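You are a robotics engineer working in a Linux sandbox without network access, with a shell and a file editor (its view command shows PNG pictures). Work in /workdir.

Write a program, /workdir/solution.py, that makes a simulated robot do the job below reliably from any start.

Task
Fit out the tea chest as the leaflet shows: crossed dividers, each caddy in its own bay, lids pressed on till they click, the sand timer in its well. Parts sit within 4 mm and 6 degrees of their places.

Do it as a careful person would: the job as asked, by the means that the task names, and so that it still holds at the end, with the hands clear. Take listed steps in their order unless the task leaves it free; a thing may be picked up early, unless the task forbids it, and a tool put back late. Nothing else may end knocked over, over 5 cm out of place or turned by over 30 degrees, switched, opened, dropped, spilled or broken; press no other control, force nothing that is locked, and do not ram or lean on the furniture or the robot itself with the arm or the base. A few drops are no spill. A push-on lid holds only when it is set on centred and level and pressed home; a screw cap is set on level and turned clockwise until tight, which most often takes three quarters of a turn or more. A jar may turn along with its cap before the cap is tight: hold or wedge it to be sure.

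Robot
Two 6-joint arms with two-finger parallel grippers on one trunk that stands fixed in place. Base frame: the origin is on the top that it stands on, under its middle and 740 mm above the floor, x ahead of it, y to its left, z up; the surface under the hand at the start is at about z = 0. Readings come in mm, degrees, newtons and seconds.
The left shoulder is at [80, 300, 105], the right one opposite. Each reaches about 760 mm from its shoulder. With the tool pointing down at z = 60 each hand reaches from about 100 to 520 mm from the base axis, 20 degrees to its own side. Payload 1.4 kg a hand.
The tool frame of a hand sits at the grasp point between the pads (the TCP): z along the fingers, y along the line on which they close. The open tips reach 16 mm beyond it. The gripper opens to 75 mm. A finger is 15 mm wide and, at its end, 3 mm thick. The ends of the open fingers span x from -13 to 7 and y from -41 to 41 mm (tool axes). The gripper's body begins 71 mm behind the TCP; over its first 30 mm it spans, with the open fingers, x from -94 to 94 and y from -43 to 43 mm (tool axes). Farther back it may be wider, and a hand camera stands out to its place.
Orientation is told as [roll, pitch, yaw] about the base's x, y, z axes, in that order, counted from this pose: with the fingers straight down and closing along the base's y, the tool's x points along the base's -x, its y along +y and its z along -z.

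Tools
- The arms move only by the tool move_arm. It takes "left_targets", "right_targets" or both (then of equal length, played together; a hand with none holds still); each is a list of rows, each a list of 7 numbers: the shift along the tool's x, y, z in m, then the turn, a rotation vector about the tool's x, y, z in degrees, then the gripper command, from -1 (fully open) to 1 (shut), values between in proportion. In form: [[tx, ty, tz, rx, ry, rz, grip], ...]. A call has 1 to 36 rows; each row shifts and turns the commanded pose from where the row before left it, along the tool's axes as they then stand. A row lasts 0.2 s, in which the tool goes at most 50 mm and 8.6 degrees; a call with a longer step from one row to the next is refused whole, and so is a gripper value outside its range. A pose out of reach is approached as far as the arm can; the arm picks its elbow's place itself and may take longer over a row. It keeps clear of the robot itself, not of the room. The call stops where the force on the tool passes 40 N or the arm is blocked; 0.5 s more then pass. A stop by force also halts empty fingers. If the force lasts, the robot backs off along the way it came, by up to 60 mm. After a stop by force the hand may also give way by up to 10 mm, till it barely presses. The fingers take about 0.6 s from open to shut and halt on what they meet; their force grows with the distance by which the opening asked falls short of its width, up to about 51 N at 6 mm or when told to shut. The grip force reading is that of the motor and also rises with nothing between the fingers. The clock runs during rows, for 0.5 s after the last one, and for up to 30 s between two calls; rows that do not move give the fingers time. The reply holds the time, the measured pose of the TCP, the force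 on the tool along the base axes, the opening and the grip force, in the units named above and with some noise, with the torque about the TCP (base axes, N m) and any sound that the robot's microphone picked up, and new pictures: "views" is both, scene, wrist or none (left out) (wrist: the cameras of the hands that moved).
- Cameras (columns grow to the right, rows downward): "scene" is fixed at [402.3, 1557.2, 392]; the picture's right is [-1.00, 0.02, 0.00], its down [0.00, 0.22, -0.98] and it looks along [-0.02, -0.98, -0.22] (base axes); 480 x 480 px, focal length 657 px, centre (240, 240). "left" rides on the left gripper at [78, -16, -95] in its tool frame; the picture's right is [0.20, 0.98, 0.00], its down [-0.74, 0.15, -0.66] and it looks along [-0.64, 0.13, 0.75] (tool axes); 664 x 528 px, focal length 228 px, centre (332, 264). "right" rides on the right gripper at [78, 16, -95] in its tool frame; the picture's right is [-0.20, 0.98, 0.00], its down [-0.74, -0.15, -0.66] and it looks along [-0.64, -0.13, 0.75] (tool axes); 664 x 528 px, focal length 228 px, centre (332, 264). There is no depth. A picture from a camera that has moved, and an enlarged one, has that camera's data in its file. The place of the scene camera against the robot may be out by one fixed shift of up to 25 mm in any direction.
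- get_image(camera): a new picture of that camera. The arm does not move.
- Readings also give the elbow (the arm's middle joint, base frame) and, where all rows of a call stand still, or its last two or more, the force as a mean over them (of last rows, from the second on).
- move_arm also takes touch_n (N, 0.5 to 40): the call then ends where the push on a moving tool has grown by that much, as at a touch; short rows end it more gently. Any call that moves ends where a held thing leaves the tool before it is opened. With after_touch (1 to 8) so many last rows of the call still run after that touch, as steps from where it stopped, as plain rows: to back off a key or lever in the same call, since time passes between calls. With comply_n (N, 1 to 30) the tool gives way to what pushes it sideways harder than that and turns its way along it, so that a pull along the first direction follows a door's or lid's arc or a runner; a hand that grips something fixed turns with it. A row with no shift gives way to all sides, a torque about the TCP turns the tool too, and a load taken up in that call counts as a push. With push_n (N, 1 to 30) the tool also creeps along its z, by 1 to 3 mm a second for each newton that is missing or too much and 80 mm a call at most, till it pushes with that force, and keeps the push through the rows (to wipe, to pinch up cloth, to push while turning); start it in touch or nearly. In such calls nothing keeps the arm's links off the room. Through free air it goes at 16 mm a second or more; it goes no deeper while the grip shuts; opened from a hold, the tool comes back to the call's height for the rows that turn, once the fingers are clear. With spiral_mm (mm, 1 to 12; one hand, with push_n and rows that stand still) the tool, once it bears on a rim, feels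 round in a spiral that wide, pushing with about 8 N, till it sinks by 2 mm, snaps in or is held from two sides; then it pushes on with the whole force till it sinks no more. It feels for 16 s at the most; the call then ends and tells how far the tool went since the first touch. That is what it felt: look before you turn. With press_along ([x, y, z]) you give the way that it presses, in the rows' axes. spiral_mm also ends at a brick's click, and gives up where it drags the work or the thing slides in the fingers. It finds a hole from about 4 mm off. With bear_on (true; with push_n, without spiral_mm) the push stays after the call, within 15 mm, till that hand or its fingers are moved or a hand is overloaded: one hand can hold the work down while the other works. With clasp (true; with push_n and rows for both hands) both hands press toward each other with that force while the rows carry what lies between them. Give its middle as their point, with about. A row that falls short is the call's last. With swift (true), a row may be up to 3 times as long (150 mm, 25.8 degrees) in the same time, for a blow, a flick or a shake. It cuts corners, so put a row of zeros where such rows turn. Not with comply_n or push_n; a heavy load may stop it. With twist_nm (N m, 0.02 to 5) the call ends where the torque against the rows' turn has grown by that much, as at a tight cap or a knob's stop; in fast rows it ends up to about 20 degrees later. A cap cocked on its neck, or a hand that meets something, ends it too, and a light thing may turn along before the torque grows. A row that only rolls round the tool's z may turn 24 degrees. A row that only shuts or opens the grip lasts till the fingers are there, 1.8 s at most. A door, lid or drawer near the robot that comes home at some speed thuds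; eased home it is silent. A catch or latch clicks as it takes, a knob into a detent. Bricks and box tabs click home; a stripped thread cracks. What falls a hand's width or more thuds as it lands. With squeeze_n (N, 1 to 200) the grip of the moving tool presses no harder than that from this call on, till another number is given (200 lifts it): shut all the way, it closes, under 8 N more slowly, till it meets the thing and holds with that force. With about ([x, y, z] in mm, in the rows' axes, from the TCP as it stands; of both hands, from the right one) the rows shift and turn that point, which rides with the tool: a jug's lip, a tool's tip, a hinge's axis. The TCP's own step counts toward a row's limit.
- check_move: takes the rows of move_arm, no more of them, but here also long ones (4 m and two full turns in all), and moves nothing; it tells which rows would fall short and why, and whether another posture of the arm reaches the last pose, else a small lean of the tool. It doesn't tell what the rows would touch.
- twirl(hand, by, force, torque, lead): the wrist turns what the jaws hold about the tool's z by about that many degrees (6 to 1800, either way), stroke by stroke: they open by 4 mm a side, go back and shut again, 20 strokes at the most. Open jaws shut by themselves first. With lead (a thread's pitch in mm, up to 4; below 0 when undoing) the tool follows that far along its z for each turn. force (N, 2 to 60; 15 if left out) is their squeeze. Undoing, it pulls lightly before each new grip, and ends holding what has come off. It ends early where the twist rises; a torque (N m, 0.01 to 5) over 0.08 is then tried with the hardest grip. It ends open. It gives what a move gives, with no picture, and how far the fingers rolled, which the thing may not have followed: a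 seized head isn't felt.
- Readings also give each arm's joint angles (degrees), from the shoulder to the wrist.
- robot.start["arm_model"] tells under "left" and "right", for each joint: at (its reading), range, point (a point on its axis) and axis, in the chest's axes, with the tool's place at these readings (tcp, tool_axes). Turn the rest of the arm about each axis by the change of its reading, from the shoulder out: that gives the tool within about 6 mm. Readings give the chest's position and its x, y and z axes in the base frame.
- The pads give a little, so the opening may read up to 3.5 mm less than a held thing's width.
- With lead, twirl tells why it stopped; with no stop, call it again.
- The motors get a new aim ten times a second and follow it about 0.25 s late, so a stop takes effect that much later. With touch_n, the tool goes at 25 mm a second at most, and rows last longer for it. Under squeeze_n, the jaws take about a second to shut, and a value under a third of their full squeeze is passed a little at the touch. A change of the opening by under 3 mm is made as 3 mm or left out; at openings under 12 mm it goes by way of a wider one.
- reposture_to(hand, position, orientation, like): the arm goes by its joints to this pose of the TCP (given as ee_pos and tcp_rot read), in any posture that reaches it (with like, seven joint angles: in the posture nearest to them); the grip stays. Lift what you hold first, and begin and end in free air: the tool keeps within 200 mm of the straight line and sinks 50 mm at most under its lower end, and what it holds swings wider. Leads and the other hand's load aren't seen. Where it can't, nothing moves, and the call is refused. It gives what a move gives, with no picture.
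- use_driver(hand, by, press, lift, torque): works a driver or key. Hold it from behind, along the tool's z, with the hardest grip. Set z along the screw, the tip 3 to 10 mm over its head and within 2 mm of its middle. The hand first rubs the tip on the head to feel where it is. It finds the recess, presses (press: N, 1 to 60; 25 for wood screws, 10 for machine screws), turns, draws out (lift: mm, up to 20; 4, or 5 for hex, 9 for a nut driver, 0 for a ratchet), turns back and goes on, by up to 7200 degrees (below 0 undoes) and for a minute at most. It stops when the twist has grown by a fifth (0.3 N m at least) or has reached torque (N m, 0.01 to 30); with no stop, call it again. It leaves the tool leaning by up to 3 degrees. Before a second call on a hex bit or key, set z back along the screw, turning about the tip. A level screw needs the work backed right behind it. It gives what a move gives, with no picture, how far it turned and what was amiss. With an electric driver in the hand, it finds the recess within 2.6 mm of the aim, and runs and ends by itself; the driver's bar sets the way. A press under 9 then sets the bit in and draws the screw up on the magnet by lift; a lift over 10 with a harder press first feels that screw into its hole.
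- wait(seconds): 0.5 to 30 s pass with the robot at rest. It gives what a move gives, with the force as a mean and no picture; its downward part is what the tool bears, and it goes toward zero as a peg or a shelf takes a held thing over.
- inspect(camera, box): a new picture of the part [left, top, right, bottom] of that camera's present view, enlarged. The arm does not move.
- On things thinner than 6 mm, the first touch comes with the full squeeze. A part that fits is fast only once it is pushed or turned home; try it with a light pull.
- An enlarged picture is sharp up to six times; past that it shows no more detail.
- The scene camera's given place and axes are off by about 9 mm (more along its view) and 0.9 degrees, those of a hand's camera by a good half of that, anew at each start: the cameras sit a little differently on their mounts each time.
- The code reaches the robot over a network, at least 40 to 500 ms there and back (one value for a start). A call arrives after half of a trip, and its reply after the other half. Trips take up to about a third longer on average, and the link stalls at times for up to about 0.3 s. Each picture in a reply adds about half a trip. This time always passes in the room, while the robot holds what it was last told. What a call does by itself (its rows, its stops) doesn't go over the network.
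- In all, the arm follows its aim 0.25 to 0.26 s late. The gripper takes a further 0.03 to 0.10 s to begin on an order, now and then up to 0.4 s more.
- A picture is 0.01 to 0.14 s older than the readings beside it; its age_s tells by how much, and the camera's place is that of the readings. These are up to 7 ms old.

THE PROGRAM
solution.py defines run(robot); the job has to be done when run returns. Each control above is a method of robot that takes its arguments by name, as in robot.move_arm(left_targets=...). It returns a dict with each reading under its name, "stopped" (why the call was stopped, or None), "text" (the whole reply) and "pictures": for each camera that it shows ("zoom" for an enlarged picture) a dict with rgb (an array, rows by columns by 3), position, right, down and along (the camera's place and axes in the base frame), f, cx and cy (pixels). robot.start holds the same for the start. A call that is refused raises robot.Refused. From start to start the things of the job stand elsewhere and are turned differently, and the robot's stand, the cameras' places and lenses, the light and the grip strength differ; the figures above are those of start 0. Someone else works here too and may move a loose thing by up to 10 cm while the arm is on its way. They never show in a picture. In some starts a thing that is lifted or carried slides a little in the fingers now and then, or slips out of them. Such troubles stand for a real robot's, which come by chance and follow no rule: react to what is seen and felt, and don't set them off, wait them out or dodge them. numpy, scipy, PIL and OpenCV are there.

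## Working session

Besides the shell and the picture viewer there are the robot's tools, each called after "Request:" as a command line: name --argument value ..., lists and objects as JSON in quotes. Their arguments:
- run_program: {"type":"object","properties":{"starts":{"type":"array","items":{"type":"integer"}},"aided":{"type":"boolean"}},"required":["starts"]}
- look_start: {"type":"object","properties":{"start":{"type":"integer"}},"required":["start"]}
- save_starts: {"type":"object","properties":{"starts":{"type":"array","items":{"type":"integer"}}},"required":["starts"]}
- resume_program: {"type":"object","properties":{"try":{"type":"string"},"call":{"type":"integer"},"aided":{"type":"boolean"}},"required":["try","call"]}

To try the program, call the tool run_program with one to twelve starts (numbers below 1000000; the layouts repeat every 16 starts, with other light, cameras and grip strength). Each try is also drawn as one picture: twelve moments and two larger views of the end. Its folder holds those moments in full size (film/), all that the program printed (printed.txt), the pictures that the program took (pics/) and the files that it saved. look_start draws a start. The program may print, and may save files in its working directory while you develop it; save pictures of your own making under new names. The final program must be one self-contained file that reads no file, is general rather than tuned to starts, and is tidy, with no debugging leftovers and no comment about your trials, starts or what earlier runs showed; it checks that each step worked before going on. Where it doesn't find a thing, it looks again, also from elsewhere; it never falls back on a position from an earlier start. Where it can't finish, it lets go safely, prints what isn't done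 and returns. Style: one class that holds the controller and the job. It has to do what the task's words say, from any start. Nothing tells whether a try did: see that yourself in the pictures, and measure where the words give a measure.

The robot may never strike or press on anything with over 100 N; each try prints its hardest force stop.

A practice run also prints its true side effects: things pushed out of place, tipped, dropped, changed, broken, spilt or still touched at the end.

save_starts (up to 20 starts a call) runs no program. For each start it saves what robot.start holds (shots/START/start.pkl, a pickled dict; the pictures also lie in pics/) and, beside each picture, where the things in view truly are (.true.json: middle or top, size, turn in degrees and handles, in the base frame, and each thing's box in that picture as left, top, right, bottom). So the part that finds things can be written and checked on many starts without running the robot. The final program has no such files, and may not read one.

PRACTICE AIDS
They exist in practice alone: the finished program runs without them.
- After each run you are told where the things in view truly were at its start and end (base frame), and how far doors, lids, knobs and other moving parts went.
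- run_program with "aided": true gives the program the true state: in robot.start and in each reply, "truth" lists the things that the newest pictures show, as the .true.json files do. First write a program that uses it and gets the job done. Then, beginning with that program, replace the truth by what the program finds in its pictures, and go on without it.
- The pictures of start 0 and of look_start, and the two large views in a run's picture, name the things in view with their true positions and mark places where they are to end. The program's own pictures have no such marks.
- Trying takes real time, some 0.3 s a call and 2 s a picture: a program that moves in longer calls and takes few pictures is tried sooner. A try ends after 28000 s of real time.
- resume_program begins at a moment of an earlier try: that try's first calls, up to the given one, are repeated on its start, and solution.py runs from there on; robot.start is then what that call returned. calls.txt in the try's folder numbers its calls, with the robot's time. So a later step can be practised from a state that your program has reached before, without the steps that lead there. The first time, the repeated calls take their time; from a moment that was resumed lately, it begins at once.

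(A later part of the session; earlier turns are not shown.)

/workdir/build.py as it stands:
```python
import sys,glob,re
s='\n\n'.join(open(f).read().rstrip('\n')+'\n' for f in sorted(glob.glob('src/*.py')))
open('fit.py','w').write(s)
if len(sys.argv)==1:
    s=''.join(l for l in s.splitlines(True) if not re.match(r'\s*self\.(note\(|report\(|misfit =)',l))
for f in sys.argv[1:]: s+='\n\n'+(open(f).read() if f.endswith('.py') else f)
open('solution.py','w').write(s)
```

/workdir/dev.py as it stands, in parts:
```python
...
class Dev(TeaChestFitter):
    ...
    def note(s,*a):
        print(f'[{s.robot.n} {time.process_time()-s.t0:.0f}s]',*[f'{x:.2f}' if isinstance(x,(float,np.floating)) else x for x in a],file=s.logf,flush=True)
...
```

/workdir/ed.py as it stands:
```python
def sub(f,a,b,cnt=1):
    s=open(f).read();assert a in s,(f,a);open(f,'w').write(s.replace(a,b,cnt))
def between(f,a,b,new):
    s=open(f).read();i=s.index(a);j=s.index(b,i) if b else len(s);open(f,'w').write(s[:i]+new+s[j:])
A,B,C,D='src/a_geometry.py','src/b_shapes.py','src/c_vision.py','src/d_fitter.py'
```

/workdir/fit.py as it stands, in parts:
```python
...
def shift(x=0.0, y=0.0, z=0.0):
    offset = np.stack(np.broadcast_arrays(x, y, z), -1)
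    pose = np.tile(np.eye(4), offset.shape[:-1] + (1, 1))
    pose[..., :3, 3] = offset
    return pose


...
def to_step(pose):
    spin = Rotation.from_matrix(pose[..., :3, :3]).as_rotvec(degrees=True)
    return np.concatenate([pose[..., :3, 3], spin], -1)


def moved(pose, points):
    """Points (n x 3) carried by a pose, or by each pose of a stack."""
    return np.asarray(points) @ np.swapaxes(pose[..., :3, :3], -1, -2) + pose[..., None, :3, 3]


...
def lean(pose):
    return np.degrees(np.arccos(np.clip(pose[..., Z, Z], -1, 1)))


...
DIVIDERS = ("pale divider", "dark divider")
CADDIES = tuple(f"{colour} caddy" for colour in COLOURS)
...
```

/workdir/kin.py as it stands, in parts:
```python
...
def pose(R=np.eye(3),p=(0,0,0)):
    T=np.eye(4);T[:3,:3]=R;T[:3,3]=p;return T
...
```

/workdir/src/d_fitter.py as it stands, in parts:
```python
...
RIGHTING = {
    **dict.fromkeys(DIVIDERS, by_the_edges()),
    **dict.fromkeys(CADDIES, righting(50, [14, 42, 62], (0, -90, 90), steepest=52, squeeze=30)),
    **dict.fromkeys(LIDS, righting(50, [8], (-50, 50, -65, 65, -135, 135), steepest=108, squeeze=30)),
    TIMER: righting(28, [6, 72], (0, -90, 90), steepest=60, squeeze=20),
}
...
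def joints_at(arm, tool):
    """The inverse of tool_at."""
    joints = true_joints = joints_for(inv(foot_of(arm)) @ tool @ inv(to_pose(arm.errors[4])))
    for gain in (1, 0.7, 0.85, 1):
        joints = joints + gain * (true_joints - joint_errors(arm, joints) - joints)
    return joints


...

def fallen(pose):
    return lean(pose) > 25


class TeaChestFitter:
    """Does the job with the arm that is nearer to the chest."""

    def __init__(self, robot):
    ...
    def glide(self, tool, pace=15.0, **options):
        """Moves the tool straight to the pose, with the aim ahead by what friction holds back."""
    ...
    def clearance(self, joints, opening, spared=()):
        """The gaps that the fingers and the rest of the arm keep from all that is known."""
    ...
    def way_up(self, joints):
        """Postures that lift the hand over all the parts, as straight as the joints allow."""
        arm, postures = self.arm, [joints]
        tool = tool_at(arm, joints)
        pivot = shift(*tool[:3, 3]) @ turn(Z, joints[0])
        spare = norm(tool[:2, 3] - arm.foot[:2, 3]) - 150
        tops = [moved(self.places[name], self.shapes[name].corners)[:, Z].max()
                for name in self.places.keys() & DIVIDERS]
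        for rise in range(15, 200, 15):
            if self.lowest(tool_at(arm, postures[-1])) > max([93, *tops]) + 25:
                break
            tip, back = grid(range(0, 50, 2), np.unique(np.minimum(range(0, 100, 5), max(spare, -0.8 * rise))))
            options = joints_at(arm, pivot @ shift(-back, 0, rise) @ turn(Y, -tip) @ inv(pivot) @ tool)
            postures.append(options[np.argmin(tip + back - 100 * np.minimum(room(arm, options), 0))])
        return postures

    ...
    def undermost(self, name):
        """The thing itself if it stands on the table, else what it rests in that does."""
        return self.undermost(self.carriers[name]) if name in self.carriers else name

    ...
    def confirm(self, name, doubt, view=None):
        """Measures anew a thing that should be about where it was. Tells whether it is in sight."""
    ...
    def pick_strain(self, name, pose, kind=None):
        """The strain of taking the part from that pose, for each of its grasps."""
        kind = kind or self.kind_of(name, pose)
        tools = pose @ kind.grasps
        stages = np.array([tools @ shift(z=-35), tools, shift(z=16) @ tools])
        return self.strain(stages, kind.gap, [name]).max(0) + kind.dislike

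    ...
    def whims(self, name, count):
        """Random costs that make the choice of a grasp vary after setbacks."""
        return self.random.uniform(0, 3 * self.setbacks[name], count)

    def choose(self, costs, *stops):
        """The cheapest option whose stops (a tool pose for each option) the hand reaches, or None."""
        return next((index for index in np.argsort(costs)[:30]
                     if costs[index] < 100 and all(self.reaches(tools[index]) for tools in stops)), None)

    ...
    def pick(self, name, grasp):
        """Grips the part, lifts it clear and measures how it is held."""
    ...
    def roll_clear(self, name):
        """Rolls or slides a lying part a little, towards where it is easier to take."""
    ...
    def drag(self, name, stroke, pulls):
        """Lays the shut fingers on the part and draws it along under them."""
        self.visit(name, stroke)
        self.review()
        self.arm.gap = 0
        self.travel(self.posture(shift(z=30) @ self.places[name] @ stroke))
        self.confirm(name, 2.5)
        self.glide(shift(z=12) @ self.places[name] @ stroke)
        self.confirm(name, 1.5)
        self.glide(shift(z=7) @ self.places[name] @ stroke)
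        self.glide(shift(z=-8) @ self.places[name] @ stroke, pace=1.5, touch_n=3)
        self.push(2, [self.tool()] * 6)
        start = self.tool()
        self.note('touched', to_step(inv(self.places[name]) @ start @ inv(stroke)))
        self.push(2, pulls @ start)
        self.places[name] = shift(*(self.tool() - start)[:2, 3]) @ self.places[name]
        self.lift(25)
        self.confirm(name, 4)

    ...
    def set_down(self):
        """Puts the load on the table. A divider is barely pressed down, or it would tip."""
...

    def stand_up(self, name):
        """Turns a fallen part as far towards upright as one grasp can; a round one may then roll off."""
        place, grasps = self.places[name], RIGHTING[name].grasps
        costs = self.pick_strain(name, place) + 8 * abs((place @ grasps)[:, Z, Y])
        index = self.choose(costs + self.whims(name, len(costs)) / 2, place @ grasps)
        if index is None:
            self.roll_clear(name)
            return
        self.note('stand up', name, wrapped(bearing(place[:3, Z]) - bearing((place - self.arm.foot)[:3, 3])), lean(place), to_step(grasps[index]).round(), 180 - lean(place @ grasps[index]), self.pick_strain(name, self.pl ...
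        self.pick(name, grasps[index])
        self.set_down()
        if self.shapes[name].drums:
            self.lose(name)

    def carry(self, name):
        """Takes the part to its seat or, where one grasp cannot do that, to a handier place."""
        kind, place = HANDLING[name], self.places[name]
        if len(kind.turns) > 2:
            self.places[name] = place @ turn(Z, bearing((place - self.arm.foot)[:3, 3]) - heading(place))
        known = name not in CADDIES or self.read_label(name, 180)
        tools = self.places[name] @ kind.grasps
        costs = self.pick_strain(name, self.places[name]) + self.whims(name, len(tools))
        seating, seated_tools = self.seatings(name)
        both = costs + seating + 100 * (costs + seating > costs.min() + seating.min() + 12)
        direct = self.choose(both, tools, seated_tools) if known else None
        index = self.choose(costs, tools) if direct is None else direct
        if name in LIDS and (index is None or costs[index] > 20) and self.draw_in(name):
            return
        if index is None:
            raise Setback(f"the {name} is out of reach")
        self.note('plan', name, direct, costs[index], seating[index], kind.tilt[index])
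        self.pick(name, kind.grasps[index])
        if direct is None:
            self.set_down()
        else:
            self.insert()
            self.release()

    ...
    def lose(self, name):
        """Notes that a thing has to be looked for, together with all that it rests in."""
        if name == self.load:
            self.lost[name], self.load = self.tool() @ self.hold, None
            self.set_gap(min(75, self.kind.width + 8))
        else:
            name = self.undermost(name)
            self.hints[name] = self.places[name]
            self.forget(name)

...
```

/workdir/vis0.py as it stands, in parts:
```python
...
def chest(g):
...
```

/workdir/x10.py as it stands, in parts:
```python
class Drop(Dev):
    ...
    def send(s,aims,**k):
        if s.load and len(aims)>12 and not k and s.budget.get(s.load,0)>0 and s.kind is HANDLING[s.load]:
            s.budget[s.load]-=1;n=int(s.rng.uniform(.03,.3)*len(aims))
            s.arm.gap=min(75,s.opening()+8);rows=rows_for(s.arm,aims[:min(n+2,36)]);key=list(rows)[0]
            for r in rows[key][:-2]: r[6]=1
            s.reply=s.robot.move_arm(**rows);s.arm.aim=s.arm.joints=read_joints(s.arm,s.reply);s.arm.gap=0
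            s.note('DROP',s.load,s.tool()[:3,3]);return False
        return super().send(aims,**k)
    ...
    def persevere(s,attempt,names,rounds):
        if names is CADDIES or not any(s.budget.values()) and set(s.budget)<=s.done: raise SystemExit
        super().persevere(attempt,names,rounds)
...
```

```bash
cd /workdir && python - <<'E'
from ed import *
between(D,'    def stand_up(self','    def carry(self','''    def stand_up(self, name):
        """Turns a fallen part as far towards upright as one grasp can, and looks how it then rests."""
        place, kind = self.places[name], RIGHTING[name]
        tools = place @ kind.grasps
        tight = self.clearance(joints_at(self.arm, tools), kind.gap + 7, [name])[0] < -1
        costs = self.pick_strain(name, place) + 8 * abs(tools[:, Z, Y]) + 22 * (1 + self.setbacks[name]) * tight
        index = self.choose(costs + self.whims(name, len(costs)) / 2, tools)
        if index is None:
            self.roll_clear(name)
            return
        self.note('stand up', name, lean(place), to_step(kind.grasps[index]).round(), 180 - lean(tools[index]), costs[index])
        self.pick(name, kind.grasps[index])
        self.set_down()
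        if not on_end(name, self.places[name]):
            self.lose(name)

''')
sub(D,'''def fallen(pose):
    return lean(pose) > 25
''','''def fallen(pose):
    return lean(pose) > 25


def on_end(name, pose):
    return name in DIVIDERS and abs(pose[Z, X]) > 0.9
''')
sub(D,'''        self.glide(shift(z=12) @ self.places[name] @ stroke)
        self.confirm(name, 1.5)
        self.glide(shift(z=7) @ self.places[name] @ stroke)
''','''        self.glide(shift(z=12) @ self.places[name] @ stroke, touch_n=8)
        self.confirm(name, 1.5)
        self.glide(shift(z=7) @ self.places[name] @ stroke, touch_n=8)
''')
sub(D,'''            name = self.undermost(name)
            self.hints[name] = self.places[name]
''','''            name = self.undermost(name) if name in self.done else name
            self.carriers.pop(name, None)
            self.hints[name] = self.places[name]
''')
sub(D,"Notes that a thing has to be looked for, together with all that it rests in.","Notes that a thing has to be looked for; for a fitted part, the whole chest.")
sub(D,'''        tops = [moved(self.places[name], self.shapes[name].corners)[:, Z].max()
                for name in self.places.keys() & DIVIDERS]
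''','''        ceiling = 146 if any(on_end(*thing) for thing in self.places.items()) else 118
''')
sub(D,"> max([93, *tops]) + 25:","> ceiling:")
sub('x10.py',"if names is CADDIES or not any(s.budget.values()) and set(s.budget)<=s.done","if names is CADDIES")
sub('x10.py',"s.rng.uniform(.03,.3)","s.rng.uniform(.08,.35)")
E
python build.py dev.py x10.py "COLLECT=False"
```

```text
(no output)
```

Request:
run_program --starts '[0,1,3,6,10,13]' --aided true

```text
start 0: the program ran to its end; ended at 358 s after 227 calls; force stops 0; side effects: none; picture: runs/056_start0/film.png
truly, at the start (base frame, mm): tea chest middle [379.0, 189.0, 26.0], turned -127.0 degrees; pale divider middle [559.0, 328.0, 30.0], turned -56.0 degrees; dark divider middle [516.0, 299.0, 30.0], turned -56.0 degrees; tea caddy middle [247.0, 308.0, 37.0], turned -170.0 degrees; tea caddy middle [174.0, 206.0, 37.0], turned 58.0 degrees; tea caddy middle [267.0, -2.0, 37.0], turned -145.0 degrees; tea caddy middle [213.0, 93.0, 37.0], turned 163.0 degrees; sand timer middle [136.0, -17.0, 39.0], turned 28.0 degrees; caddy lid middle [349.0, 409.0, 14.0], turned -52.0 degrees; caddy lid middle [642.0, 593.0, 14.0], turned 68.0 degrees; caddy lid middle [486.0, 459.0, 14.0], turned 160.0 degrees; caddy lid middle [465.0, 578.0, 14.0], turned -58.0 degrees; divider stand middle [537.0, 314.0, 10.0], turned -146.0 degrees; leaflet middle [603.0, 70.0, 133.0], turned -124.0 degrees
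truly, at the end (base frame, mm): tea chest middle [379.0, 189.0, 26.0], turned -127.0 degrees; pale divider middle [393.0, 208.0, 31.0], turned 53.0 degrees; dark divider middle [392.0, 207.0, 31.0], turned 143.0 degrees; tea caddy middle [247.0, 308.0, 37.0], turned -170.0 degrees; tea caddy middle [174.0, 206.0, 37.0], turned 58.0 degrees; tea caddy middle [267.0, -2.0, 37.0], turned -145.0 degrees; tea caddy middle [213.0, 93.0, 37.0], turned 163.0 degrees; sand timer middle [136.0, -17.0, 39.0], turned 28.0 degrees; caddy lid middle [349.0, 409.0, 14.0], turned -52.0 degrees; caddy lid middle [642.0, 593.0, 14.0], turned 68.0 degrees; caddy lid middle [486.0, 459.0, 14.0], turned 160.0 degrees; caddy lid middle [465.0, 578.0, 14.0], turned -58.0 degrees; divider stand middle [538.0, 314.0, 10.0], turned -145.0 degrees; leaflet middle [604.0, 69.0, 133.0], turned -124.0 degrees

start 1: the program ran to its end; ended at 460 s after 290 calls; force stops 0; side effects: none; picture: runs/056_start1/film.png
truly, at the start (base frame, mm): tea chest middle [265.0, 173.0, 26.0], turned -53.0 degrees; pale divider middle [476.0, 281.0, 30.0], turned -46.0 degrees; dark divider middle [439.0, 245.0, 30.0], turned -46.0 degrees; tea caddy middle [87.0, -155.0, 37.0], turned -102.0 degrees; tea caddy middle [360.0, 330.0, 37.0], turned -59.0 degrees; tea caddy middle [229.0, 1.0, 37.0], turned -47.0 degrees; tea caddy middle [325.0, -128.0, 37.0], turned -127.0 degrees; sand timer middle [118.0, 153.0, 39.0], turned 44.0 degrees; caddy lid middle [504.0, 453.0, 14.0], turned 75.0 degrees; caddy lid middle [749.0, 372.0, 14.0], turned 128.0 degrees; caddy lid middle [471.0, 127.0, 14.0], turned 131.0 degrees; caddy lid middle [623.0, 265.0, 14.0], turned 24.0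 degrees; divider stand middle [457.0, 263.0, 10.0], turned -136.0 degrees; leaflet middle [603.0, -39.0, 133.0], turned -134.0 degrees
truly, at the end (base frame, mm): tea chest middle [265.0, 173.0, 26.0], turned -53.0 degrees; pale divider middle [252.0, 191.0, 31.0], turned -53.0 degrees; dark divider middle [251.0, 191.0, 31.0], turned 37.0 degrees; tea caddy middle [87.0, -155.0, 37.0], turned -102.0 degrees; tea caddy middle [360.0, 330.0, 37.0], turned -59.0 degrees; tea caddy middle [229.0, 1.0, 37.0], turned -47.0 degrees; tea caddy middle [325.0, -128.0, 37.0], turned -127.0 degrees; sand timer middle [118.0, 153.0, 39.0], turned 44.0 degrees; caddy lid middle [504.0, 453.0, 14.0], turned 75.0 degrees; caddy lid middle [749.0, 372.0, 14.0], turned 128.0 degrees; caddy lid middle [475.0, 116.0, 14.0], turned 131.0 degrees; caddy lid middle [623.0, 265.0, 14.0], turned 24.0 degrees; divider stand middle [458.0, 263.0, 10.0], turned -136.0 degrees; leaflet middle [603.0, -39.0, 133.0], turned -134.0 degrees

start 3: the program ran to its end; ended at 296 s after 188 calls; force stops 0; side effects: none; picture: runs/056_start3/film.png
truly, at the start (base frame, mm): tea chest middle [389.0, -246.0, 26.0], turned 74.0 degrees; pale divider middle [400.0, -24.0, 30.0], turned 29.0 degrees; dark divider middle [425.0, -69.0, 30.0], turned 29.0 degrees; tea caddy middle [509.0, -650.0, 37.0], turned -153.0 degrees; tea caddy middle [152.0, -429.0, 37.0], turned 26.0 degrees; tea caddy middle [448.0, -568.0, 37.0], turned -155.0 degrees; sand timer middle [362.0, -445.0, 39.0], turned -25.0 degrees; caddy lid middle [155.0, 15.0, 14.0], turned 93.0 degrees; caddy lid middle [531.0, 1.0, 14.0], turned 128.0 degrees; caddy lid middle [209.0, 140.0, 14.0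], turned -143.0 degrees; caddy lid middle [470.0, 183.0, 14.0], turned -44.0 degrees; leaflet middle [647.0, -279.0, 133.0], turned -91.0 degrees; divider stand middle [412.0, -46.0, 10.0], turned -61.0 degrees
truly, at the end (base frame, mm): tea chest middle [389.0, -246.0, 26.0], turned 74.0 degrees; pale divider middle [383.0, -268.0, 31.0], turned 74.0 degrees; dark divider middle [383.0, -268.0, 31.0], turned -16.0 degrees; tea caddy middle [509.0, -650.0, 37.0], turned -153.0 degrees; tea caddy middle [224.0, -337.0, 37.0], turned -111.0 degrees; tea caddy middle [152.0, -429.0, 37.0], turned 26.0 degrees; tea caddy middle [448.0, -568.0, 37.0], turned -155.0 degrees; sand timer middle [362.0, -445.0, 39.0], turned -25.0 degrees; caddy lid middle [155.0, 15.0, 14.0], turned 93.0 degrees; caddy lid middle [531.0, 1.0, 14.0], turned 128.0 degrees; caddy lid middle [209.0, 140.0, 14.0], turned -143.0 degrees; caddy lid middle [470.0, 183.0, 14.0], turned -44.0 degrees; divider stand middle [411.0, -45.0, 10.0], turned -61.0 degrees; leaflet middle [647.0, -279.0, 133.0], turned -91.0 degrees

start 6: the program ran to its end; ended at 513 s after 292 calls; force stops 0; side effects: none; picture: runs/056_start6/film.png
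truly, at the start (base frame, mm): tea chest middle [384.0, 168.0, 26.0], turned -42.0 degrees; pale divider middle [494.0, 353.0, 30.0], turned -29.0 degrees; dark divider middle [469.0, 308.0, 30.0], turned -29.0 degrees; tea caddy middle [182.0, 40.0, 37.0], turned 45.0 degrees; tea caddy middle [244.0, -39.0, 37.0], turned 124.0 degrees; tea caddy middle [271.0, 58.0, 37.0], turned -29.0 degrees; tea caddy middle [109.0, -46.0, 37.0], turned -35.0 degrees; sand timer middle [241.0, 225.0, 39.0], turned -172.0 degrees; caddy lid middle [188.0, 274.0, 14.0], turned -113.0 degrees; caddy lid middle [582.0, 403.0, 14.0], turned 175.0 degrees; caddy lid middle [311.0, 427.0, 14.0], turned 10.0 degrees; caddy lid middle [529.0, 536.0, 14.0], turned -176.0 degrees; divider stand middle [482.0, 331.0, 10.0], turned -119.0 degrees; leaflet middle [590.0, 68.0, 133.0], turned -136.0 degrees
truly, at the end (base frame, mm): tea chest middle [384.0, 168.0, 26.0], turned -42.0 degrees; pale divider middle [367.0, 182.0, 31.0], turned -42.0 degrees; dark divider middle [521.0, 222.0, 3.0], turned -13.0 degrees; tea caddy middle [182.0, 40.0, 37.0], turned 45.0 degrees; tea caddy middle [244.0, -39.0, 37.0], turned 124.0 degrees; tea caddy middle [271.0, 58.0, 37.0], turned -29.0 degrees; tea caddy middle [109.0, -46.0, 37.0], turned -35.0 degrees; sand timer middle [241.0, 225.0, 39.0], turned -172.0 degrees; caddy lid middle [188.0, 274.0, 14.0], turned -113.0 degrees; caddy lid middle [582.0, 403.0, 14.0], turned 175.0 degrees; caddy lid middle [529.0, 536.0, 14.0], turned -176.0 degrees; divider stand middle [483.0, 332.0, 10.0], turned -118.0 degrees
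Stopped: the fallen dark divider is out of reach.
Not done: the dark divider is not fitted.
Not done: the red caddy is not fitted.
Not done: the green caddy is not fitted.
Not done: the blue caddy is not fitted.
Not done: the yellow caddy is not fitted.
Not done: the lid 1 is not fitted.
Not done: the lid 2 is not fitted.
Not done: the lid 3 is not fitted.
Not done: the lid 4 is not fitted.
Not done: the sand timer is not fitted.

start 10: the program ran to its end; ended at 357 s after 195 calls; force stops 0; side effects: none; picture: runs/056_start10/film.png
truly, at the start (base frame, mm): tea chest middle [272.0, -340.0, 26.0], turned 105.0 degrees; pale divider middle [203.0, -53.0, 30.0], turned 31.0 degrees; dark divider middle [230.0, -98.0, 30.0], turned 31.0 degrees; tea caddy middle [444.0, -237.0, 37.0], turned -126.0 degrees; tea caddy middle [357.0, -110.0, 37.0], turned 136.0 degrees; tea caddy middle [391.0, -496.0, 37.0], turned -83.0 degrees; tea caddy middle [522.0, -403.0, 37.0], turned 20.0 degrees; sand timer middle [483.0, -181.0, 39.0], turned 156.0 degrees; caddy lid middle [80.0, -92.0, 14.0], turned 16.0 degrees; caddy lid middle [245.0, 110.0, 14.0], turned 105.0 degrees; caddy lid middle [-1.0, 156.0, 14.0], turned 153.0 degrees; caddy lid middle [316.0, -11.0, 14.0], turned -59.0 degrees; leaflet middle [622.0, -73.0, 133.0], turned -43.0 degrees; divider stand middle [216.0, -75.0, 10.0], turned -59.0 degrees
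truly, at the end (base frame, mm): tea chest middle [271.0, -340.0, 26.0], turned 105.0 degrees; pale divider middle [277.0, -362.0, 31.0], turned -75.0 degrees; dark divider middle [277.0, -362.0, 31.0], turned 15.0 degrees; tea caddy middle [444.0, -237.0, 37.0], turned -126.0 degrees; tea caddy middle [357.0, -110.0, 37.0], turned 136.0 degrees; tea caddy middle [391.0, -496.0, 37.0], turned -83.0 degrees; tea caddy middle [522.0, -403.0, 37.0], turned 20.0 degrees; sand timer middle [483.0, -181.0, 39.0], turned 156.0 degrees; caddy lid middle [80.0, -92.0, 14.0], turned 16.0 degrees; caddy lid middle [245.0, 110.0, 14.0], turned 105.0 degrees; caddy lid middle [-1.0, 156.0, 14.0], turned 153.0 degrees; caddy lid middle [316.0, -11.0, 14.0], turned -59.0 degrees; divider stand middle [216.0, -75.0, 10.0], turned -59.0 degrees; leaflet middle [622.0, -73.0, 133.0], turned -43.0 degrees

start 13: the program ran to its end; ended at 741 s after 375 calls; force stops 0; side effects: none; picture: runs/056_start13/film.png
truly, at the start (base frame, mm): tea chest middle [350.0, -206.0, 26.0], turned 178.0 degrees; pale divider middle [315.0, -5.0, 30.0], turned 4.0 degrees; dark divider middle [318.0, -56.0, 30.0], turned 4.0 degrees; tea caddy middle [214.0, -494.0, 37.0], turned 49.0 degrees; tea caddy middle [339.0, -488.0, 37.0], turned 75.0 degrees; tea caddy middle [300.0, -344.0, 37.0], turned 172.0 degrees; tea caddy middle [545.0, -589.0, 37.0], turned 6.0 degrees; sand timer middle [428.0, -416.0, 39.0], turned -26.0 degrees; caddy lid middle [220.0, 159.0, 14.0], turned -90.0 degrees; caddy lid middle [327.0, 169.0, 14.0], turned 3.0 degrees; caddy lid middle [494.0, -68.0, 14.0], turned -147.0 degrees; caddy lid middle [170.0, -40.0, 14.0], turned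 -148.0 degrees; leaflet middle [660.0, -312.0, 133.0], turned -93.0 degrees; divider stand middle [316.0, -30.0, 10.0], turned -86.0 degrees
truly, at the end (base frame, mm): tea chest middle [350.0, -206.0, 26.0], turned 178.0 degrees; pale divider middle [372.0, -207.0, 31.0], turned -2.0 degrees; dark divider middle [372.0, -207.0, 31.0], turned 88.0 degrees; tea caddy middle [214.0, -494.0, 37.0], turned 49.0 degrees; tea caddy middle [339.0, -488.0, 37.0], turned 75.0 degrees; tea caddy middle [300.0, -344.0, 37.0], turned 172.0 degrees; tea caddy middle [545.0, -589.0, 37.0], turned 6.0 degrees; sand timer middle [428.0, -416.0, 39.0], turned -26.0 degrees; caddy lid middle [220.0, 159.0, 14.0], turned -90.0 degrees; caddy lid middle [327.0, 169.0, 14.0], turned 3.0 degrees; caddy lid middle [494.0, -68.0, 14.0], turned -147.0 degrees; caddy lid middle [170.0, -40.0, 14.0], turned -148.0 degrees; divider stand middle [316.0, -31.0, 10.0], turned -87.0 degrees; leaflet middle [660.0, -312.0, 133.0], turned -93.0 degrees
```

```bash
cd /workdir && N=200 ./dl 056 | grep -v "examine\|closed\|lowered\|down\|sits\|chest\|plan\|unreach\|, 31\]" | cut -c1-80| head -120
```

```text
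== runs/056_start0
[118] DROP dark [526.08 282.95 147.71]
[119] TROUBLE Missing(the dark is not where it was)
[139] TRUTH [{centre: [495, 268, 13], tilt: 118, yaw: -48.0}]
[140] stand up dark 118.29 [ 52 7 17 -0 106 -146] 10.29 45.14
[154] rest -90 [368.09 517.9 ] 14.31
[161] TRUTH [{centre: [380, 499, 61], tilt: 90, yaw: -146.0}]
[177] rest 0 [380 500] 6.36
[184] TRUTH [{centre: [381, 500, 22], tilt: 0, yaw: -150.0}]
[228] END 2 358.00
== runs/056_start1
[118] DROP dark [433.75 226.76 168.19]
[119] TROUBLE Missing(the dark is not where it was)
[139] TRUTH [{centre: [430, 209, 13], tilt: 118, yaw: -46.0}]
[140] stand up dark 117.07 [ 52 7 17 -0 106 -146] 9.07 42.10
[155] rest -90 [564.04 381.14] 12.16
[163] TRUTH [{centre: [629, 348, 3], tilt: 90, yaw: -11.0}]
[169] TROUBLE Missing(the dark is not where it was)
[187] TRUTH [{centre: [629, 348, 3], tilt: 90, yaw: -11.0}]
[188] stand up dark 89.96 [ -59 15 22 -30 110 -110] 29.62 36.17
[202] rest 90 [541.49 349.23] 6.88
[210] TRUTH [{centre: [561, 360, 61], tilt: 90, yaw: -60.0}]
[211] stand up dark 89.81 [-60 14 21 87 28 28] 54.19 2.52
[226] rest 90 [570.78 341.34] 6.67
[233] TRUTH [{centre: [561, 360, 61], tilt: 90, yaw: -178.0}]
[249] rest 0 [560.08 359.93] 6.96
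[257] TRUTH [{centre: [561, 361, 22], tilt: 0, yaw: -15.0}]
[291] END 2 459.90
== runs/056_start10
[85] DROP pale [268.84 -98.23 168.96]
[86] TROUBLE Missing(the pale is not where it was)
[106] TRUTH [{centre: [221, -66, 30], tilt: 0, yaw: 26.0}]
[196] END 2 355.90
== runs/056_start13
[85] DROP pale [331.31 -2.58 135.4 ]
[86] TROUBLE Missing(the pale is not where it was)
[126] TRUTH [{centre: [321, -31, 23], tilt: 90, yaw: 4.0}]
[127] roll pale [-21.45 -1.5 0 ] 0.06 180.00
[137] touched [ 0.7 -0.85 0.4 -0.01 0.12 0.26]
[141] TROUBLE Missing(the pale is not where it was)
[177] TRUTH [{centre: [312, -33, 23], tilt: 90, yaw: 4.0}]
[178] roll pale [-21.45 -1.51 0 ] 0.07 180.00
[188] touched [ 1.74 -0.04 -0.38 -0.13 -0 0.26]
[192] TROUBLE Missing(the pale is not where it was)
[262] TRUTH [{centre: [301, -34, 23], tilt: 90, yaw: 4.0}]
[263] stand up pale 90.25 [-58 15 21 88 21 21] 28.69 10.83
[278] rest 90 [160.9 74.29] 2.85
[286] TRUTH [{centre: [144, 82, 61], tilt: 90, yaw: 75.0}]
[376] END 2 739.90
== runs/056_start3
[136] DROP dark [438.83 -56.16 137.06]
[137] TROUBLE Missing(the dark is not where it was)
[157] TRUTH [{centre: [427, -66, 30], tilt: 0, yaw: 30.0}]
[189] END 2 295.70
== runs/056_start6
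[120] DROP dark [465 276.09 165.23]
[121] TROUBLE Missing(the dark is not where it was)
[141] TRUTH [{centre: [486, 260, 13], tilt: 119, yaw: -6.0}]
[142] roll dark [ -2 -21.41 0 ] 0.12 172.00
[152] touched [-3.04 -7.37 -1.72 0.01 -0.19 0.46]
[156] TROUBLE Missing(the dark is not where it was)
[175] TRUTH [{centre: [486, 260, 13], tilt: 119, yaw: -6.0}]
[176] roll dark [ -2.18 -21.39 0 ] 0.10 172.00
[186] touched [-1.54 -7.03 -1.48 0.1 -0.13 0.73]
[190] TROUBLE Missing(the dark is not where it was)
[209] TRUTH [{centre: [485, 260, 13], tilt: 118, yaw: -8.0}]
[210] roll dark [21.32 -2.79 0 ] 0.06 172.00
[220] touched [ 0.39 1.37 -0.16 -0.12 -0 0.26]
[224] TROUBLE Missing(the dark is not where it was)
[243] TRUTH [{centre: [496, 256, 8], tilt: 104, yaw: -9.0}]
[244] roll dark [ -3.3 -21.24 0 ] 1.42 180.00
[254] touched [ 0.88 -2.92 -1.32 0.58 0.08 0.07]
[258] TROUBLE Missing(the dark is not where it was)
[277] TRUTH [{centre: [495, 229, 3], tilt: 90, yaw: -13.0}]
[278] roll dark [21.03 -4.47 0 ] 3.89 180.00
[288] touched [ 0.15 0.57 0.59 0.11 -0.07 0.27]
[292] TROUBLE Setback(the fallen dark is out of reach)
[292] STOP ~~~~~~~~~~~~~~^^^^^^^^^^^^^^^^^^^^^^^^^^^^^^^^^^^^^^^^^^^
 File "solution.py", line 2113, in persevere
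 super().persevere(attempt,names,rounds)
 File "solution.py", line 1976, in persevere
 raise trouble
 File "solution.py", line 1966, in persevere
 if attempt(name):
 ~~~~~~~^^^^^^
 File "solution.py", line 1922, in fit_part
 self.stand_up(name)
 File "solution.py", line 1874, in stand_up
 self.roll_clear(name)
 File "solution.py", line 1715, in roll_clear
 raise Setback(f"the fallen {name} is out of reach")
<run_path>.Setback: the fallen dark is out of reach

[293] END 1 513.00
```

```bash
cd /workdir && python - <<'E'
from ed import *
sub(D,'''        """Turns a fallen part as far towards upright as one grasp can, and looks how it then rests."""
''','''        """Turns a fallen part as far towards upright as one grasp can, and looks how it then rests.

        Where the fingers barely fit round it, that is only tried now and then; else it is moved clear.
        """
''')
sub(D,'''        costs = self.pick_strain(name, place) + 8 * abs(tools[:, Z, Y]) + 22 * (1 + self.setbacks[name]) * tight
        index = self.choose(costs + self.whims(name, len(costs)) / 2, tools)
''','''        costs = self.pick_strain(name, place) + 8 * abs(tools[:, Z, Y]) + self.random.uniform(20, 90) * tight
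        index = self.choose(costs + self.whims(name, len(costs)) / 2, tools)
''')
E
python build.py && python lint.py; python build.py dev.py
```

```text
undefined set() unread {'__init__', 'run'}
1989 lines 105 over 100
```

Request:
run_program --starts '[223,224,225,228,229,230,231,232]' --aided true

```text
start 223: the program ran to its end; ended at 856 s after 560 calls; force stops 0; side effects: none; picture: runs/057_start223/film.png
truly, at the start (base frame, mm): tea chest middle [373.0, -133.0, 26.0], turned -45.0 degrees; pale divider middle [166.0, -13.0, 30.0], turned 74.0 degrees; dark divider middle [216.0, -27.0, 30.0], turned 74.0 degrees; tea caddy middle [533.0, -222.0, 37.0], turned -176.0 degrees; tea caddy middle [330.0, -275.0, 37.0], turned 5.0 degrees; tea caddy middle [435.0, -304.0, 37.0], turned -117.0 degrees; tea caddy middle [597.0, -350.0, 37.0], turned 97.0 degrees; sand timer middle [722.0, -389.0, 39.0], turned -122.0 degrees; caddy lid middle [186.0, -203.0, 14.0], turned 31.0 degrees; caddy lid middle [245.0, 107.0, 14.0], turned -83.0 degrees; caddy lid middle [337.0, 61.0, 14.0], turned -168.0 degrees; caddy lid middle [11.0, 123.0, 14.0], turned 51.0 degrees; leaflet middle [558.0, 88.0, 133.0], turned -41.0 degrees; divider stand middle [191.0, -20.0, 10.0], turned -16.0 degrees
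truly, at the end (base frame, mm): tea chest middle [373.0, -133.0, 26.0], turned -45.0 degrees; pale divider middle [357.0, -117.0, 31.0], turned -45.0 degrees; dark divider middle [357.0, -117.0, 31.0], turned 45.0 degrees; tea caddy middle [357.0, -77.0, 46.0], turned -45.0 degrees; tea caddy middle [397.0, -117.0, 46.0], turned -45.0 degrees; tea caddy middle [316.0, -118.0, 46.0], turned -45.0 degrees; tea caddy middle [358.0, -157.0, 46.0], turned -45.0 degrees; sand timer middle [420.0, -181.0, 48.0], turned -94.0 degrees; caddy lid middle [357.0, -77.0, 90.0], turned 1.0 degrees; caddy lid middle [316.0, -118.0, 90.0], turned -100.0 degrees; caddy lid middle [397.0, -117.0, 90.0], turned 168.0 degrees; caddy lid middle [358.0, -157.0, 90.0], turned -62.0 degrees; divider stand middle [191.0, -20.0, 10.0], turned -16.0 degrees; leaflet middle [558.0, 88.0, 133.0], turned -41.0 degrees

start 224: the program ran to its end; ended at 810 s after 482 calls; force stops 0; side effects: none; picture: runs/057_start224/film.png
truly, at the start (base frame, mm): tea chest middle [379.0, 189.0, 26.0], turned -127.0 degrees; pale divider middle [559.0, 328.0, 30.0], turned -56.0 degrees; dark divider middle [516.0, 299.0, 30.0], turned -56.0 degrees; tea caddy middle [247.0, 308.0, 37.0], turned -170.0 degrees; tea caddy middle [174.0, 206.0, 37.0], turned 58.0 degrees; tea caddy middle [267.0, -2.0, 37.0], turned -145.0 degrees; tea caddy middle [213.0, 93.0, 37.0], turned 163.0 degrees; caddy lid middle [349.0, 409.0, 14.0], turned -52.0 degrees; caddy lid middle [642.0, 593.0, 14.0], turned 68.0 degrees; caddy lid middle [486.0, 459.0, 14.0], turned 160.0 degrees; caddy lid middle [465.0, 578.0, 14.0], turned -58.0 degrees; divider stand middle [537.0, 314.0, 10.0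], turned -146.0 degrees; leaflet middle [603.0, 70.0, 133.0], turned -124.0 degrees
truly, at the end (base frame, mm): tea chest middle [379.0, 189.0, 26.0], turned -127.0 degrees; pale divider middle [392.0, 207.0, 31.0], turned 53.0 degrees; dark divider middle [392.0, 207.0, 31.0], turned -37.0 degrees; tea caddy middle [432.0, 212.0, 46.0], turned -128.0 degrees; tea caddy middle [398.0, 166.0, 46.0], turned -127.0 degrees; tea caddy middle [385.0, 249.0, 46.0], turned -126.0 degrees; tea caddy middle [350.0, 201.0, 46.0], turned -127.0 degrees; sand timer middle [339.0, 136.0, 48.0], turned 65.0 degrees; caddy lid middle [432.0, 212.0, 90.0], turned -81.0 degrees; caddy lid middle [350.0, 201.0, 90.0], turned 20.0 degrees; caddy lid middle [398.0, 166.0, 90.0], turned 115.0 degrees; caddy lid middle [385.0, 249.0, 90.0], turned -100.0 degrees; divider stand middle [539.0, 315.0, 10.0], turned -146.0 degrees

start 225: the program ran to its end; ended at 724 s after 496 calls; force stops 0; side effects: none; picture: runs/057_start225/film.png
truly, at the start (base frame, mm): tea chest middle [265.0, 173.0, 26.0], turned -53.0 degrees; pale divider middle [476.0, 281.0, 30.0], turned -46.0 degrees; dark divider middle [439.0, 245.0, 30.0], turned -46.0 degrees; tea caddy middle [87.0, -155.0, 37.0], turned -102.0 degrees; tea caddy middle [360.0, 330.0, 37.0], turned -59.0 degrees; tea caddy middle [229.0, 1.0, 37.0], turned -47.0 degrees; tea caddy middle [325.0, -128.0, 37.0], turned -127.0 degrees; sand timer middle [118.0, 153.0, 39.0], turned 44.0 degrees; caddy lid middle [504.0, 453.0, 14.0], turned 75.0 degrees; caddy lid middle [749.0, 372.0, 14.0], turned 128.0 degrees; caddy lid middle [471.0, 127.0, 14.0], turned 131.0 degrees; caddy lid middle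 [623.0, 265.0, 14.0], turned 24.0 degrees; divider stand middle [457.0, 263.0, 10.0], turned -136.0 degrees; leaflet middle [603.0, -39.0, 133.0], turned -134.0 degrees
truly, at the end (base frame, mm): tea chest middle [265.0, 173.0, 26.0], turned -53.0 degrees; pale divider middle [252.0, 191.0, 31.0], turned -53.0 degrees; dark divider middle [251.0, 191.0, 31.0], turned 37.0 degrees; tea caddy middle [258.0, 233.0, 46.0], turned -52.0 degrees; tea caddy middle [294.0, 186.0, 46.0], turned -51.0 degrees; tea caddy middle [209.0, 197.0, 46.0], turned -54.0 degrees; tea caddy middle [245.0, 151.0, 46.0], turned -53.0 degrees; sand timer middle [307.0, 118.0, 48.0], turned 29.0 degrees; caddy lid middle [209.0, 197.0, 90.0], turned 17.0 degrees; caddy lid middle [245.0, 151.0, 90.0], turned 82.0 degrees; caddy lid middle [258.0, 233.0, 90.0], turned 132.0 degrees; caddy lid middle [294.0, 186.0, 90.0], turned 4.0 degrees; divider stand middle [457.0, 262.0, 10.0], turned -136.0 degrees

start 228: the program ran to its end; ended at 757 s after 489 calls; force stops 0; side effects: none; picture: runs/057_start228/film.png
truly, at the start (base frame, mm): tea chest middle [343.0, 177.0, 26.0], turned -111.0 degrees; pale divider middle [513.0, 361.0, 30.0], turned -77.0 degrees; dark divider middle [462.0, 350.0, 30.0], turned -77.0 degrees; tea caddy middle [22.0, 153.0, 37.0], turned -99.0 degrees; tea caddy middle [110.0, 129.0, 37.0], turned -145.0 degrees; tea caddy middle [189.0, 254.0, 37.0], turned 154.0 degrees; tea caddy middle [122.0, 26.0, 37.0], turned -38.0 degrees; sand timer middle [208.0, 6.0, 39.0], turned -143.0 degrees; caddy lid middle [523.0, 608.0, 14.0], turned -165.0 degrees; caddy lid middle [258.0, 354.0, 14.0], turned -111.0 degrees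; caddy lid middle [663.0, 383.0, 14.0], turned -153.0 degrees; caddy lid middle [265.0, 480.0, 14.0], turned -146.0 degrees; divider stand middle [488.0, 356.0, 10.0], turned -167.0 degrees; leaflet middle [531.0, 18.0, 133.0], turned -141.0 degrees
truly, at the end (base frame, mm): tea chest middle [344.0, 177.0, 26.0], turned -111.0 degrees; pale divider middle [351.0, 198.0, 31.0], turned -111.0 degrees; dark divider middle [352.0, 199.0, 31.0], turned -22.0 degrees; tea caddy middle [389.0, 217.0, 46.0], turned -112.0 degrees; tea caddy middle [367.0, 161.0, 46.0], turned -111.0 degrees; tea caddy middle [335.0, 236.0, 46.0], turned -111.0 degrees; tea caddy middle [313.0, 184.0, 46.0], turned -111.0 degrees; sand timer middle [319.0, 116.0, 48.0], turned -117.0 degrees; caddy lid middle [335.0, 236.0, 90.0], turned 140.0 degrees; caddy lid middle [367.0, 161.0, 90.0], turned -179.0 degrees; caddy lid middle [313.0, 184.0, 90.0], turned 164.0 degrees; caddy lid middle [389.0, 217.0, 90.0], turned 150.0 degrees; divider stand middle [488.0, 356.0, 10.0], turned -167.0 degrees; leaflet middle [531.0, 18.0, 133.0], turned -141.0 degrees

start 229: the program ran to its end; ended at 793 s after 498 calls; force stops 0; side effects: none; picture: runs/057_start229/film.png
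truly, at the start (base frame, mm): tea chest middle [375.0, 97.0, 26.0], turned 26.0 degrees; pale divider middle [401.0, 356.0, 30.0], turned -48.0 degrees; dark divider middle [363.0, 321.0, 30.0], turned -48.0 degrees; tea caddy middle [386.0, -151.0, 37.0], turned 131.0 degrees; tea caddy middle [264.0, 209.0, 37.0], turned 49.0 degrees; tea caddy middle [207.0, 19.0, 37.0], turned 49.0 degrees; tea caddy middle [128.0, 82.0, 37.0], turned 118.0 degrees; sand timer middle [137.0, -206.0, 39.0], turned -72.0 degrees; caddy lid middle [586.0, 418.0, 14.0], turned -76.0 degrees; caddy lid middle [653.0, 551.0, 14.0], turned 124.0 degrees; caddy lid middle [473.0, 238.0, 14.0], turned 14.0 degrees; caddy lid middle [323.0, 444.0, 14.0], turned -176.0 degrees; divider stand middle [382.0, 338.0, 10.0], turned -138.0 degrees; leaflet middle [626.0, -31.0, 133.0], turned -134.0 degrees
truly, at the end (base frame, mm): tea chest middle [376.0, 96.0, 26.0], turned 26.0 degrees; pale divider middle [355.0, 86.0, 31.0], turned 26.0 degrees; dark divider middle [355.0, 86.0, 31.0], turned -64.0 degrees; tea caddy middle [317.0, 101.0, 46.0], turned 26.0 degrees; tea caddy middle [371.0, 125.0, 46.0], turned 25.0 degrees; tea caddy middle [342.0, 46.0, 46.0], turned 26.0 degrees; tea caddy middle [395.0, 73.0, 46.0], turned 27.0 degrees; sand timer middle [438.0, 126.0, 48.0], turned -9.0 degrees; caddy lid middle [342.0, 46.0, 90.0], turned -138.0 degrees; caddy lid middle [395.0, 73.0, 90.0], turned 58.0 degrees; caddy lid middle [371.0, 125.0, 90.0], turned -14.0 degrees; caddy lid middle [317.0, 101.0, 90.0], turned 122.0 degrees; divider stand middle [381.0, 338.0, 10.0], turned -138.0 degrees

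start 230: the program ran to its end; ended at 660 s after 469 calls; force stops 0; side effects: none; picture: runs/057_start230/film.png
truly, at the start (base frame, mm): tea chest middle [384.0, 168.0, 26.0], turned -42.0 degrees; pale divider middle [494.0, 353.0, 30.0], turned -29.0 degrees; dark divider middle [469.0, 308.0, 30.0], turned -29.0 degrees; tea caddy middle [182.0, 40.0, 37.0], turned 45.0 degrees; tea caddy middle [244.0, -39.0, 37.0], turned 124.0 degrees; tea caddy middle [271.0, 58.0, 37.0], turned -29.0 degrees; tea caddy middle [109.0, -46.0, 37.0], turned -35.0 degrees; sand timer middle [241.0, 225.0, 39.0], turned -172.0 degrees; caddy lid middle [188.0, 274.0, 14.0], turned -113.0 degrees; caddy lid middle [582.0, 403.0, 14.0], turned 175.0 degrees; caddy lid middle [311.0, 427.0, 14.0], turned 10.0 degrees; caddy lid middle [529.0, 536.0, 14.0], turned -176.0 degrees; divider stand middle [482.0, 331.0, 10.0], turned -119.0 degrees; leaflet middle [590.0, 68.0, 133.0], turned -136.0 degrees
truly, at the end (base frame, mm): tea chest middle [384.0, 168.0, 26.0], turned -42.0 degrees; pale divider middle [368.0, 183.0, 31.0], turned -42.0 degrees; dark divider middle [368.0, 183.0, 31.0], turned 48.0 degrees; tea caddy middle [365.0, 225.0, 46.0], turned -42.0 degrees; tea caddy middle [410.0, 184.0, 46.0], turned -42.0 degrees; tea caddy middle [326.0, 181.0, 46.0], turned -42.0 degrees; tea caddy middle [372.0, 141.0, 46.0], turned -41.0 degrees; sand timer middle [435.0, 122.0, 48.0], turned 153.0 degrees; caddy lid middle [365.0, 225.0, 90.0], turned -158.0 degrees; caddy lid middle [326.0, 181.0, 90.0], turned 138.0 degrees; caddy lid middle [410.0, 184.0, 90.0], turned -28.0 degrees; caddy lid middle [372.0, 141.0, 90.0], turned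 136.0 degrees; divider stand middle [482.0, 330.0, 10.0], turned -119.0 degrees

start 231: the program ran to its end; ended at 898 s after 625 calls; force stops 0; side effects: none; picture: runs/057_start231/film.png
truly, at the start (base frame, mm): tea chest middle [435.0, 125.0, 26.0], turned 147.0 degrees; pale divider middle [429.0, 422.0, 30.0], turned -9.0 degrees; dark divider middle [421.0, 371.0, 30.0], turned -9.0 degrees; tea caddy middle [144.0, -54.0, 37.0], turned -109.0 degrees; tea caddy middle [226.0, -18.0, 37.0], turned 139.0 degrees; tea caddy middle [190.0, 140.0, 37.0], turned 74.0 degrees; tea caddy middle [255.0, 64.0, 37.0], turned 117.0 degrees; sand timer middle [304.0, 16.0, 39.0], turned -23.0 degrees; caddy lid middle [788.0, 294.0, 14.0], turned 116.0 degrees; caddy lid middle [762.0, 392.0, 14.0], turned 73.0 degrees; caddy lid middle [515.0, 506.0, 14.0], turned 25.0 degrees; caddy lid middle [646.0, 458.0, 14.0], turned 45.0 degrees; divider stand middle [425.0, 397.0, 10.0], turned -99.0 degrees; leaflet middle [651.0, -8.0, 133.0], turned -135.0 degrees
truly, at the end (base frame, mm): tea chest middle [435.0, 125.0, 26.0], turned 147.0 degrees; pale divider middle [454.0, 113.0, 31.0], turned -33.0 degrees; dark divider middle [454.0, 114.0, 31.0], turned 57.0 degrees; tea caddy middle [462.0, 72.0, 46.0], turned 145.0 degrees; tea caddy middle [413.0, 103.0, 46.0], turned 147.0 degrees; tea caddy middle [496.0, 121.0, 46.0], turned 146.0 degrees; tea caddy middle [445.0, 154.0, 46.0], turned 147.0 degrees; sand timer middle [379.0, 162.0, 48.0], turned 8.0 degrees; caddy lid middle [413.0, 103.0, 90.0], turned 91.0 degrees; caddy lid middle [445.0, 154.0, 90.0], turned 46.0 degrees; caddy lid middle [462.0, 72.0, 90.0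], turned -18.0 degrees; caddy lid middle [496.0, 121.0, 90.0], turned 1.0 degrees; divider stand middle [425.0, 397.0, 10.0], turned -99.0 degrees

start 232: the program ran to its end; ended at 761 s after 464 calls; force stops 0; side effects: none; picture: runs/057_start232/film.png
truly, at the start (base frame, mm): tea chest middle [320.0, 77.0, 26.0], turned 27.0 degrees; pale divider middle [433.0, 306.0, 30.0], turned -54.0 degrees; dark divider middle [391.0, 275.0, 30.0], turned -54.0 degrees; tea caddy middle [93.0, 134.0, 37.0], turned 86.0 degrees; tea caddy middle [140.0, -55.0, 37.0], turned -83.0 degrees; tea caddy middle [204.0, 227.0, 37.0], turned 141.0 degrees; tea caddy middle [137.0, -186.0, 37.0], turned -77.0 degrees; sand timer middle [63.0, -151.0, 39.0], turned 109.0 degrees; caddy lid middle [607.0, 406.0, 14.0], turned 84.0 degrees; caddy lid middle [556.0, 326.0, 14.0], turned 121.0 degrees; caddy lid middle [483.0, 428.0, 14.0], turned -90.0 degrees; caddy lid middle [510.0, 201.0, 14.0], turned 51.0 degrees; divider stand middle [412.0, 290.0, 10.0], turned -144.0 degrees; leaflet middle [516.0, -45.0, 133.0], turned -134.0 degrees
truly, at the end (base frame, mm): tea chest middle [320.0, 77.0, 26.0], turned 27.0 degrees; pale divider middle [299.0, 67.0, 31.0], turned 27.0 degrees; dark divider middle [299.0, 67.0, 31.0], turned -63.0 degrees; tea caddy middle [260.0, 82.0, 46.0], turned 27.0 degrees; tea caddy middle [312.0, 106.0, 46.0], turned 27.0 degrees; tea caddy middle [286.0, 29.0, 46.0], turned 25.0 degrees; tea caddy middle [339.0, 52.0, 46.0], turned 26.0 degrees; sand timer middle [379.0, 108.0, 48.0], turned -180.0 degrees; caddy lid middle [339.0, 52.0, 90.0], turned 28.0 degrees; caddy lid middle [312.0, 106.0, 90.0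], turned 84.0 degrees; caddy lid middle [286.0, 29.0, 90.0], turned -155.0 degrees; caddy lid middle [260.0, 82.0, 90.0], turned 16.0 degrees; divider stand middle [411.0, 290.0, 10.0], turned -144.0 degrees; leaflet middle [516.0, -45.0, 133.0], turned -134.0 degrees
```

```bash
cd /workdir; ./fl 057
```

```text
== runs/057_start223
[254] Missing('the yellow caddy')
[367] REPLY stopped in row 5 (right hand): the held thing left the tool; the commanded pose is n
[368] Missing('the lid 3')
[525] rest 0 [ 440 -339] 4.66
[561] END 11 855.80
== runs/057_start224
[398] rest 0 [380 500 ] 7.30
[483] END 11 810.10
== runs/057_start225
[412] rest 0 [420 420] 4.08
[497] END 11 723.60
== runs/057_start228
[405] rest 0 [400 479] 4.51
[490] END 11 757.00
== runs/057_start229
[416] rest 0 [439 480 ] 4.93
[499] END 11 793.40
== runs/057_start230
[470] END 11 660.40
== runs/057_start231
[206] REPLY stopped in row 5 (left hand): the held thing left the tool; the commanded pose is no
[207] Missing('the yellow caddy')
[378] rest 0 [559 420 ] 5.96
[401] REPLY stopped in row 14 (left hand): the held thing left the tool; the commanded pose is n
[402] Missing('the lid 3')
[473] rest 0 [539 320 ] 5.29
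[542] rest 0 [539 320 ] 5.37
[626] END 11 897.80
== runs/057_start232
[465] END 11 760.50
```

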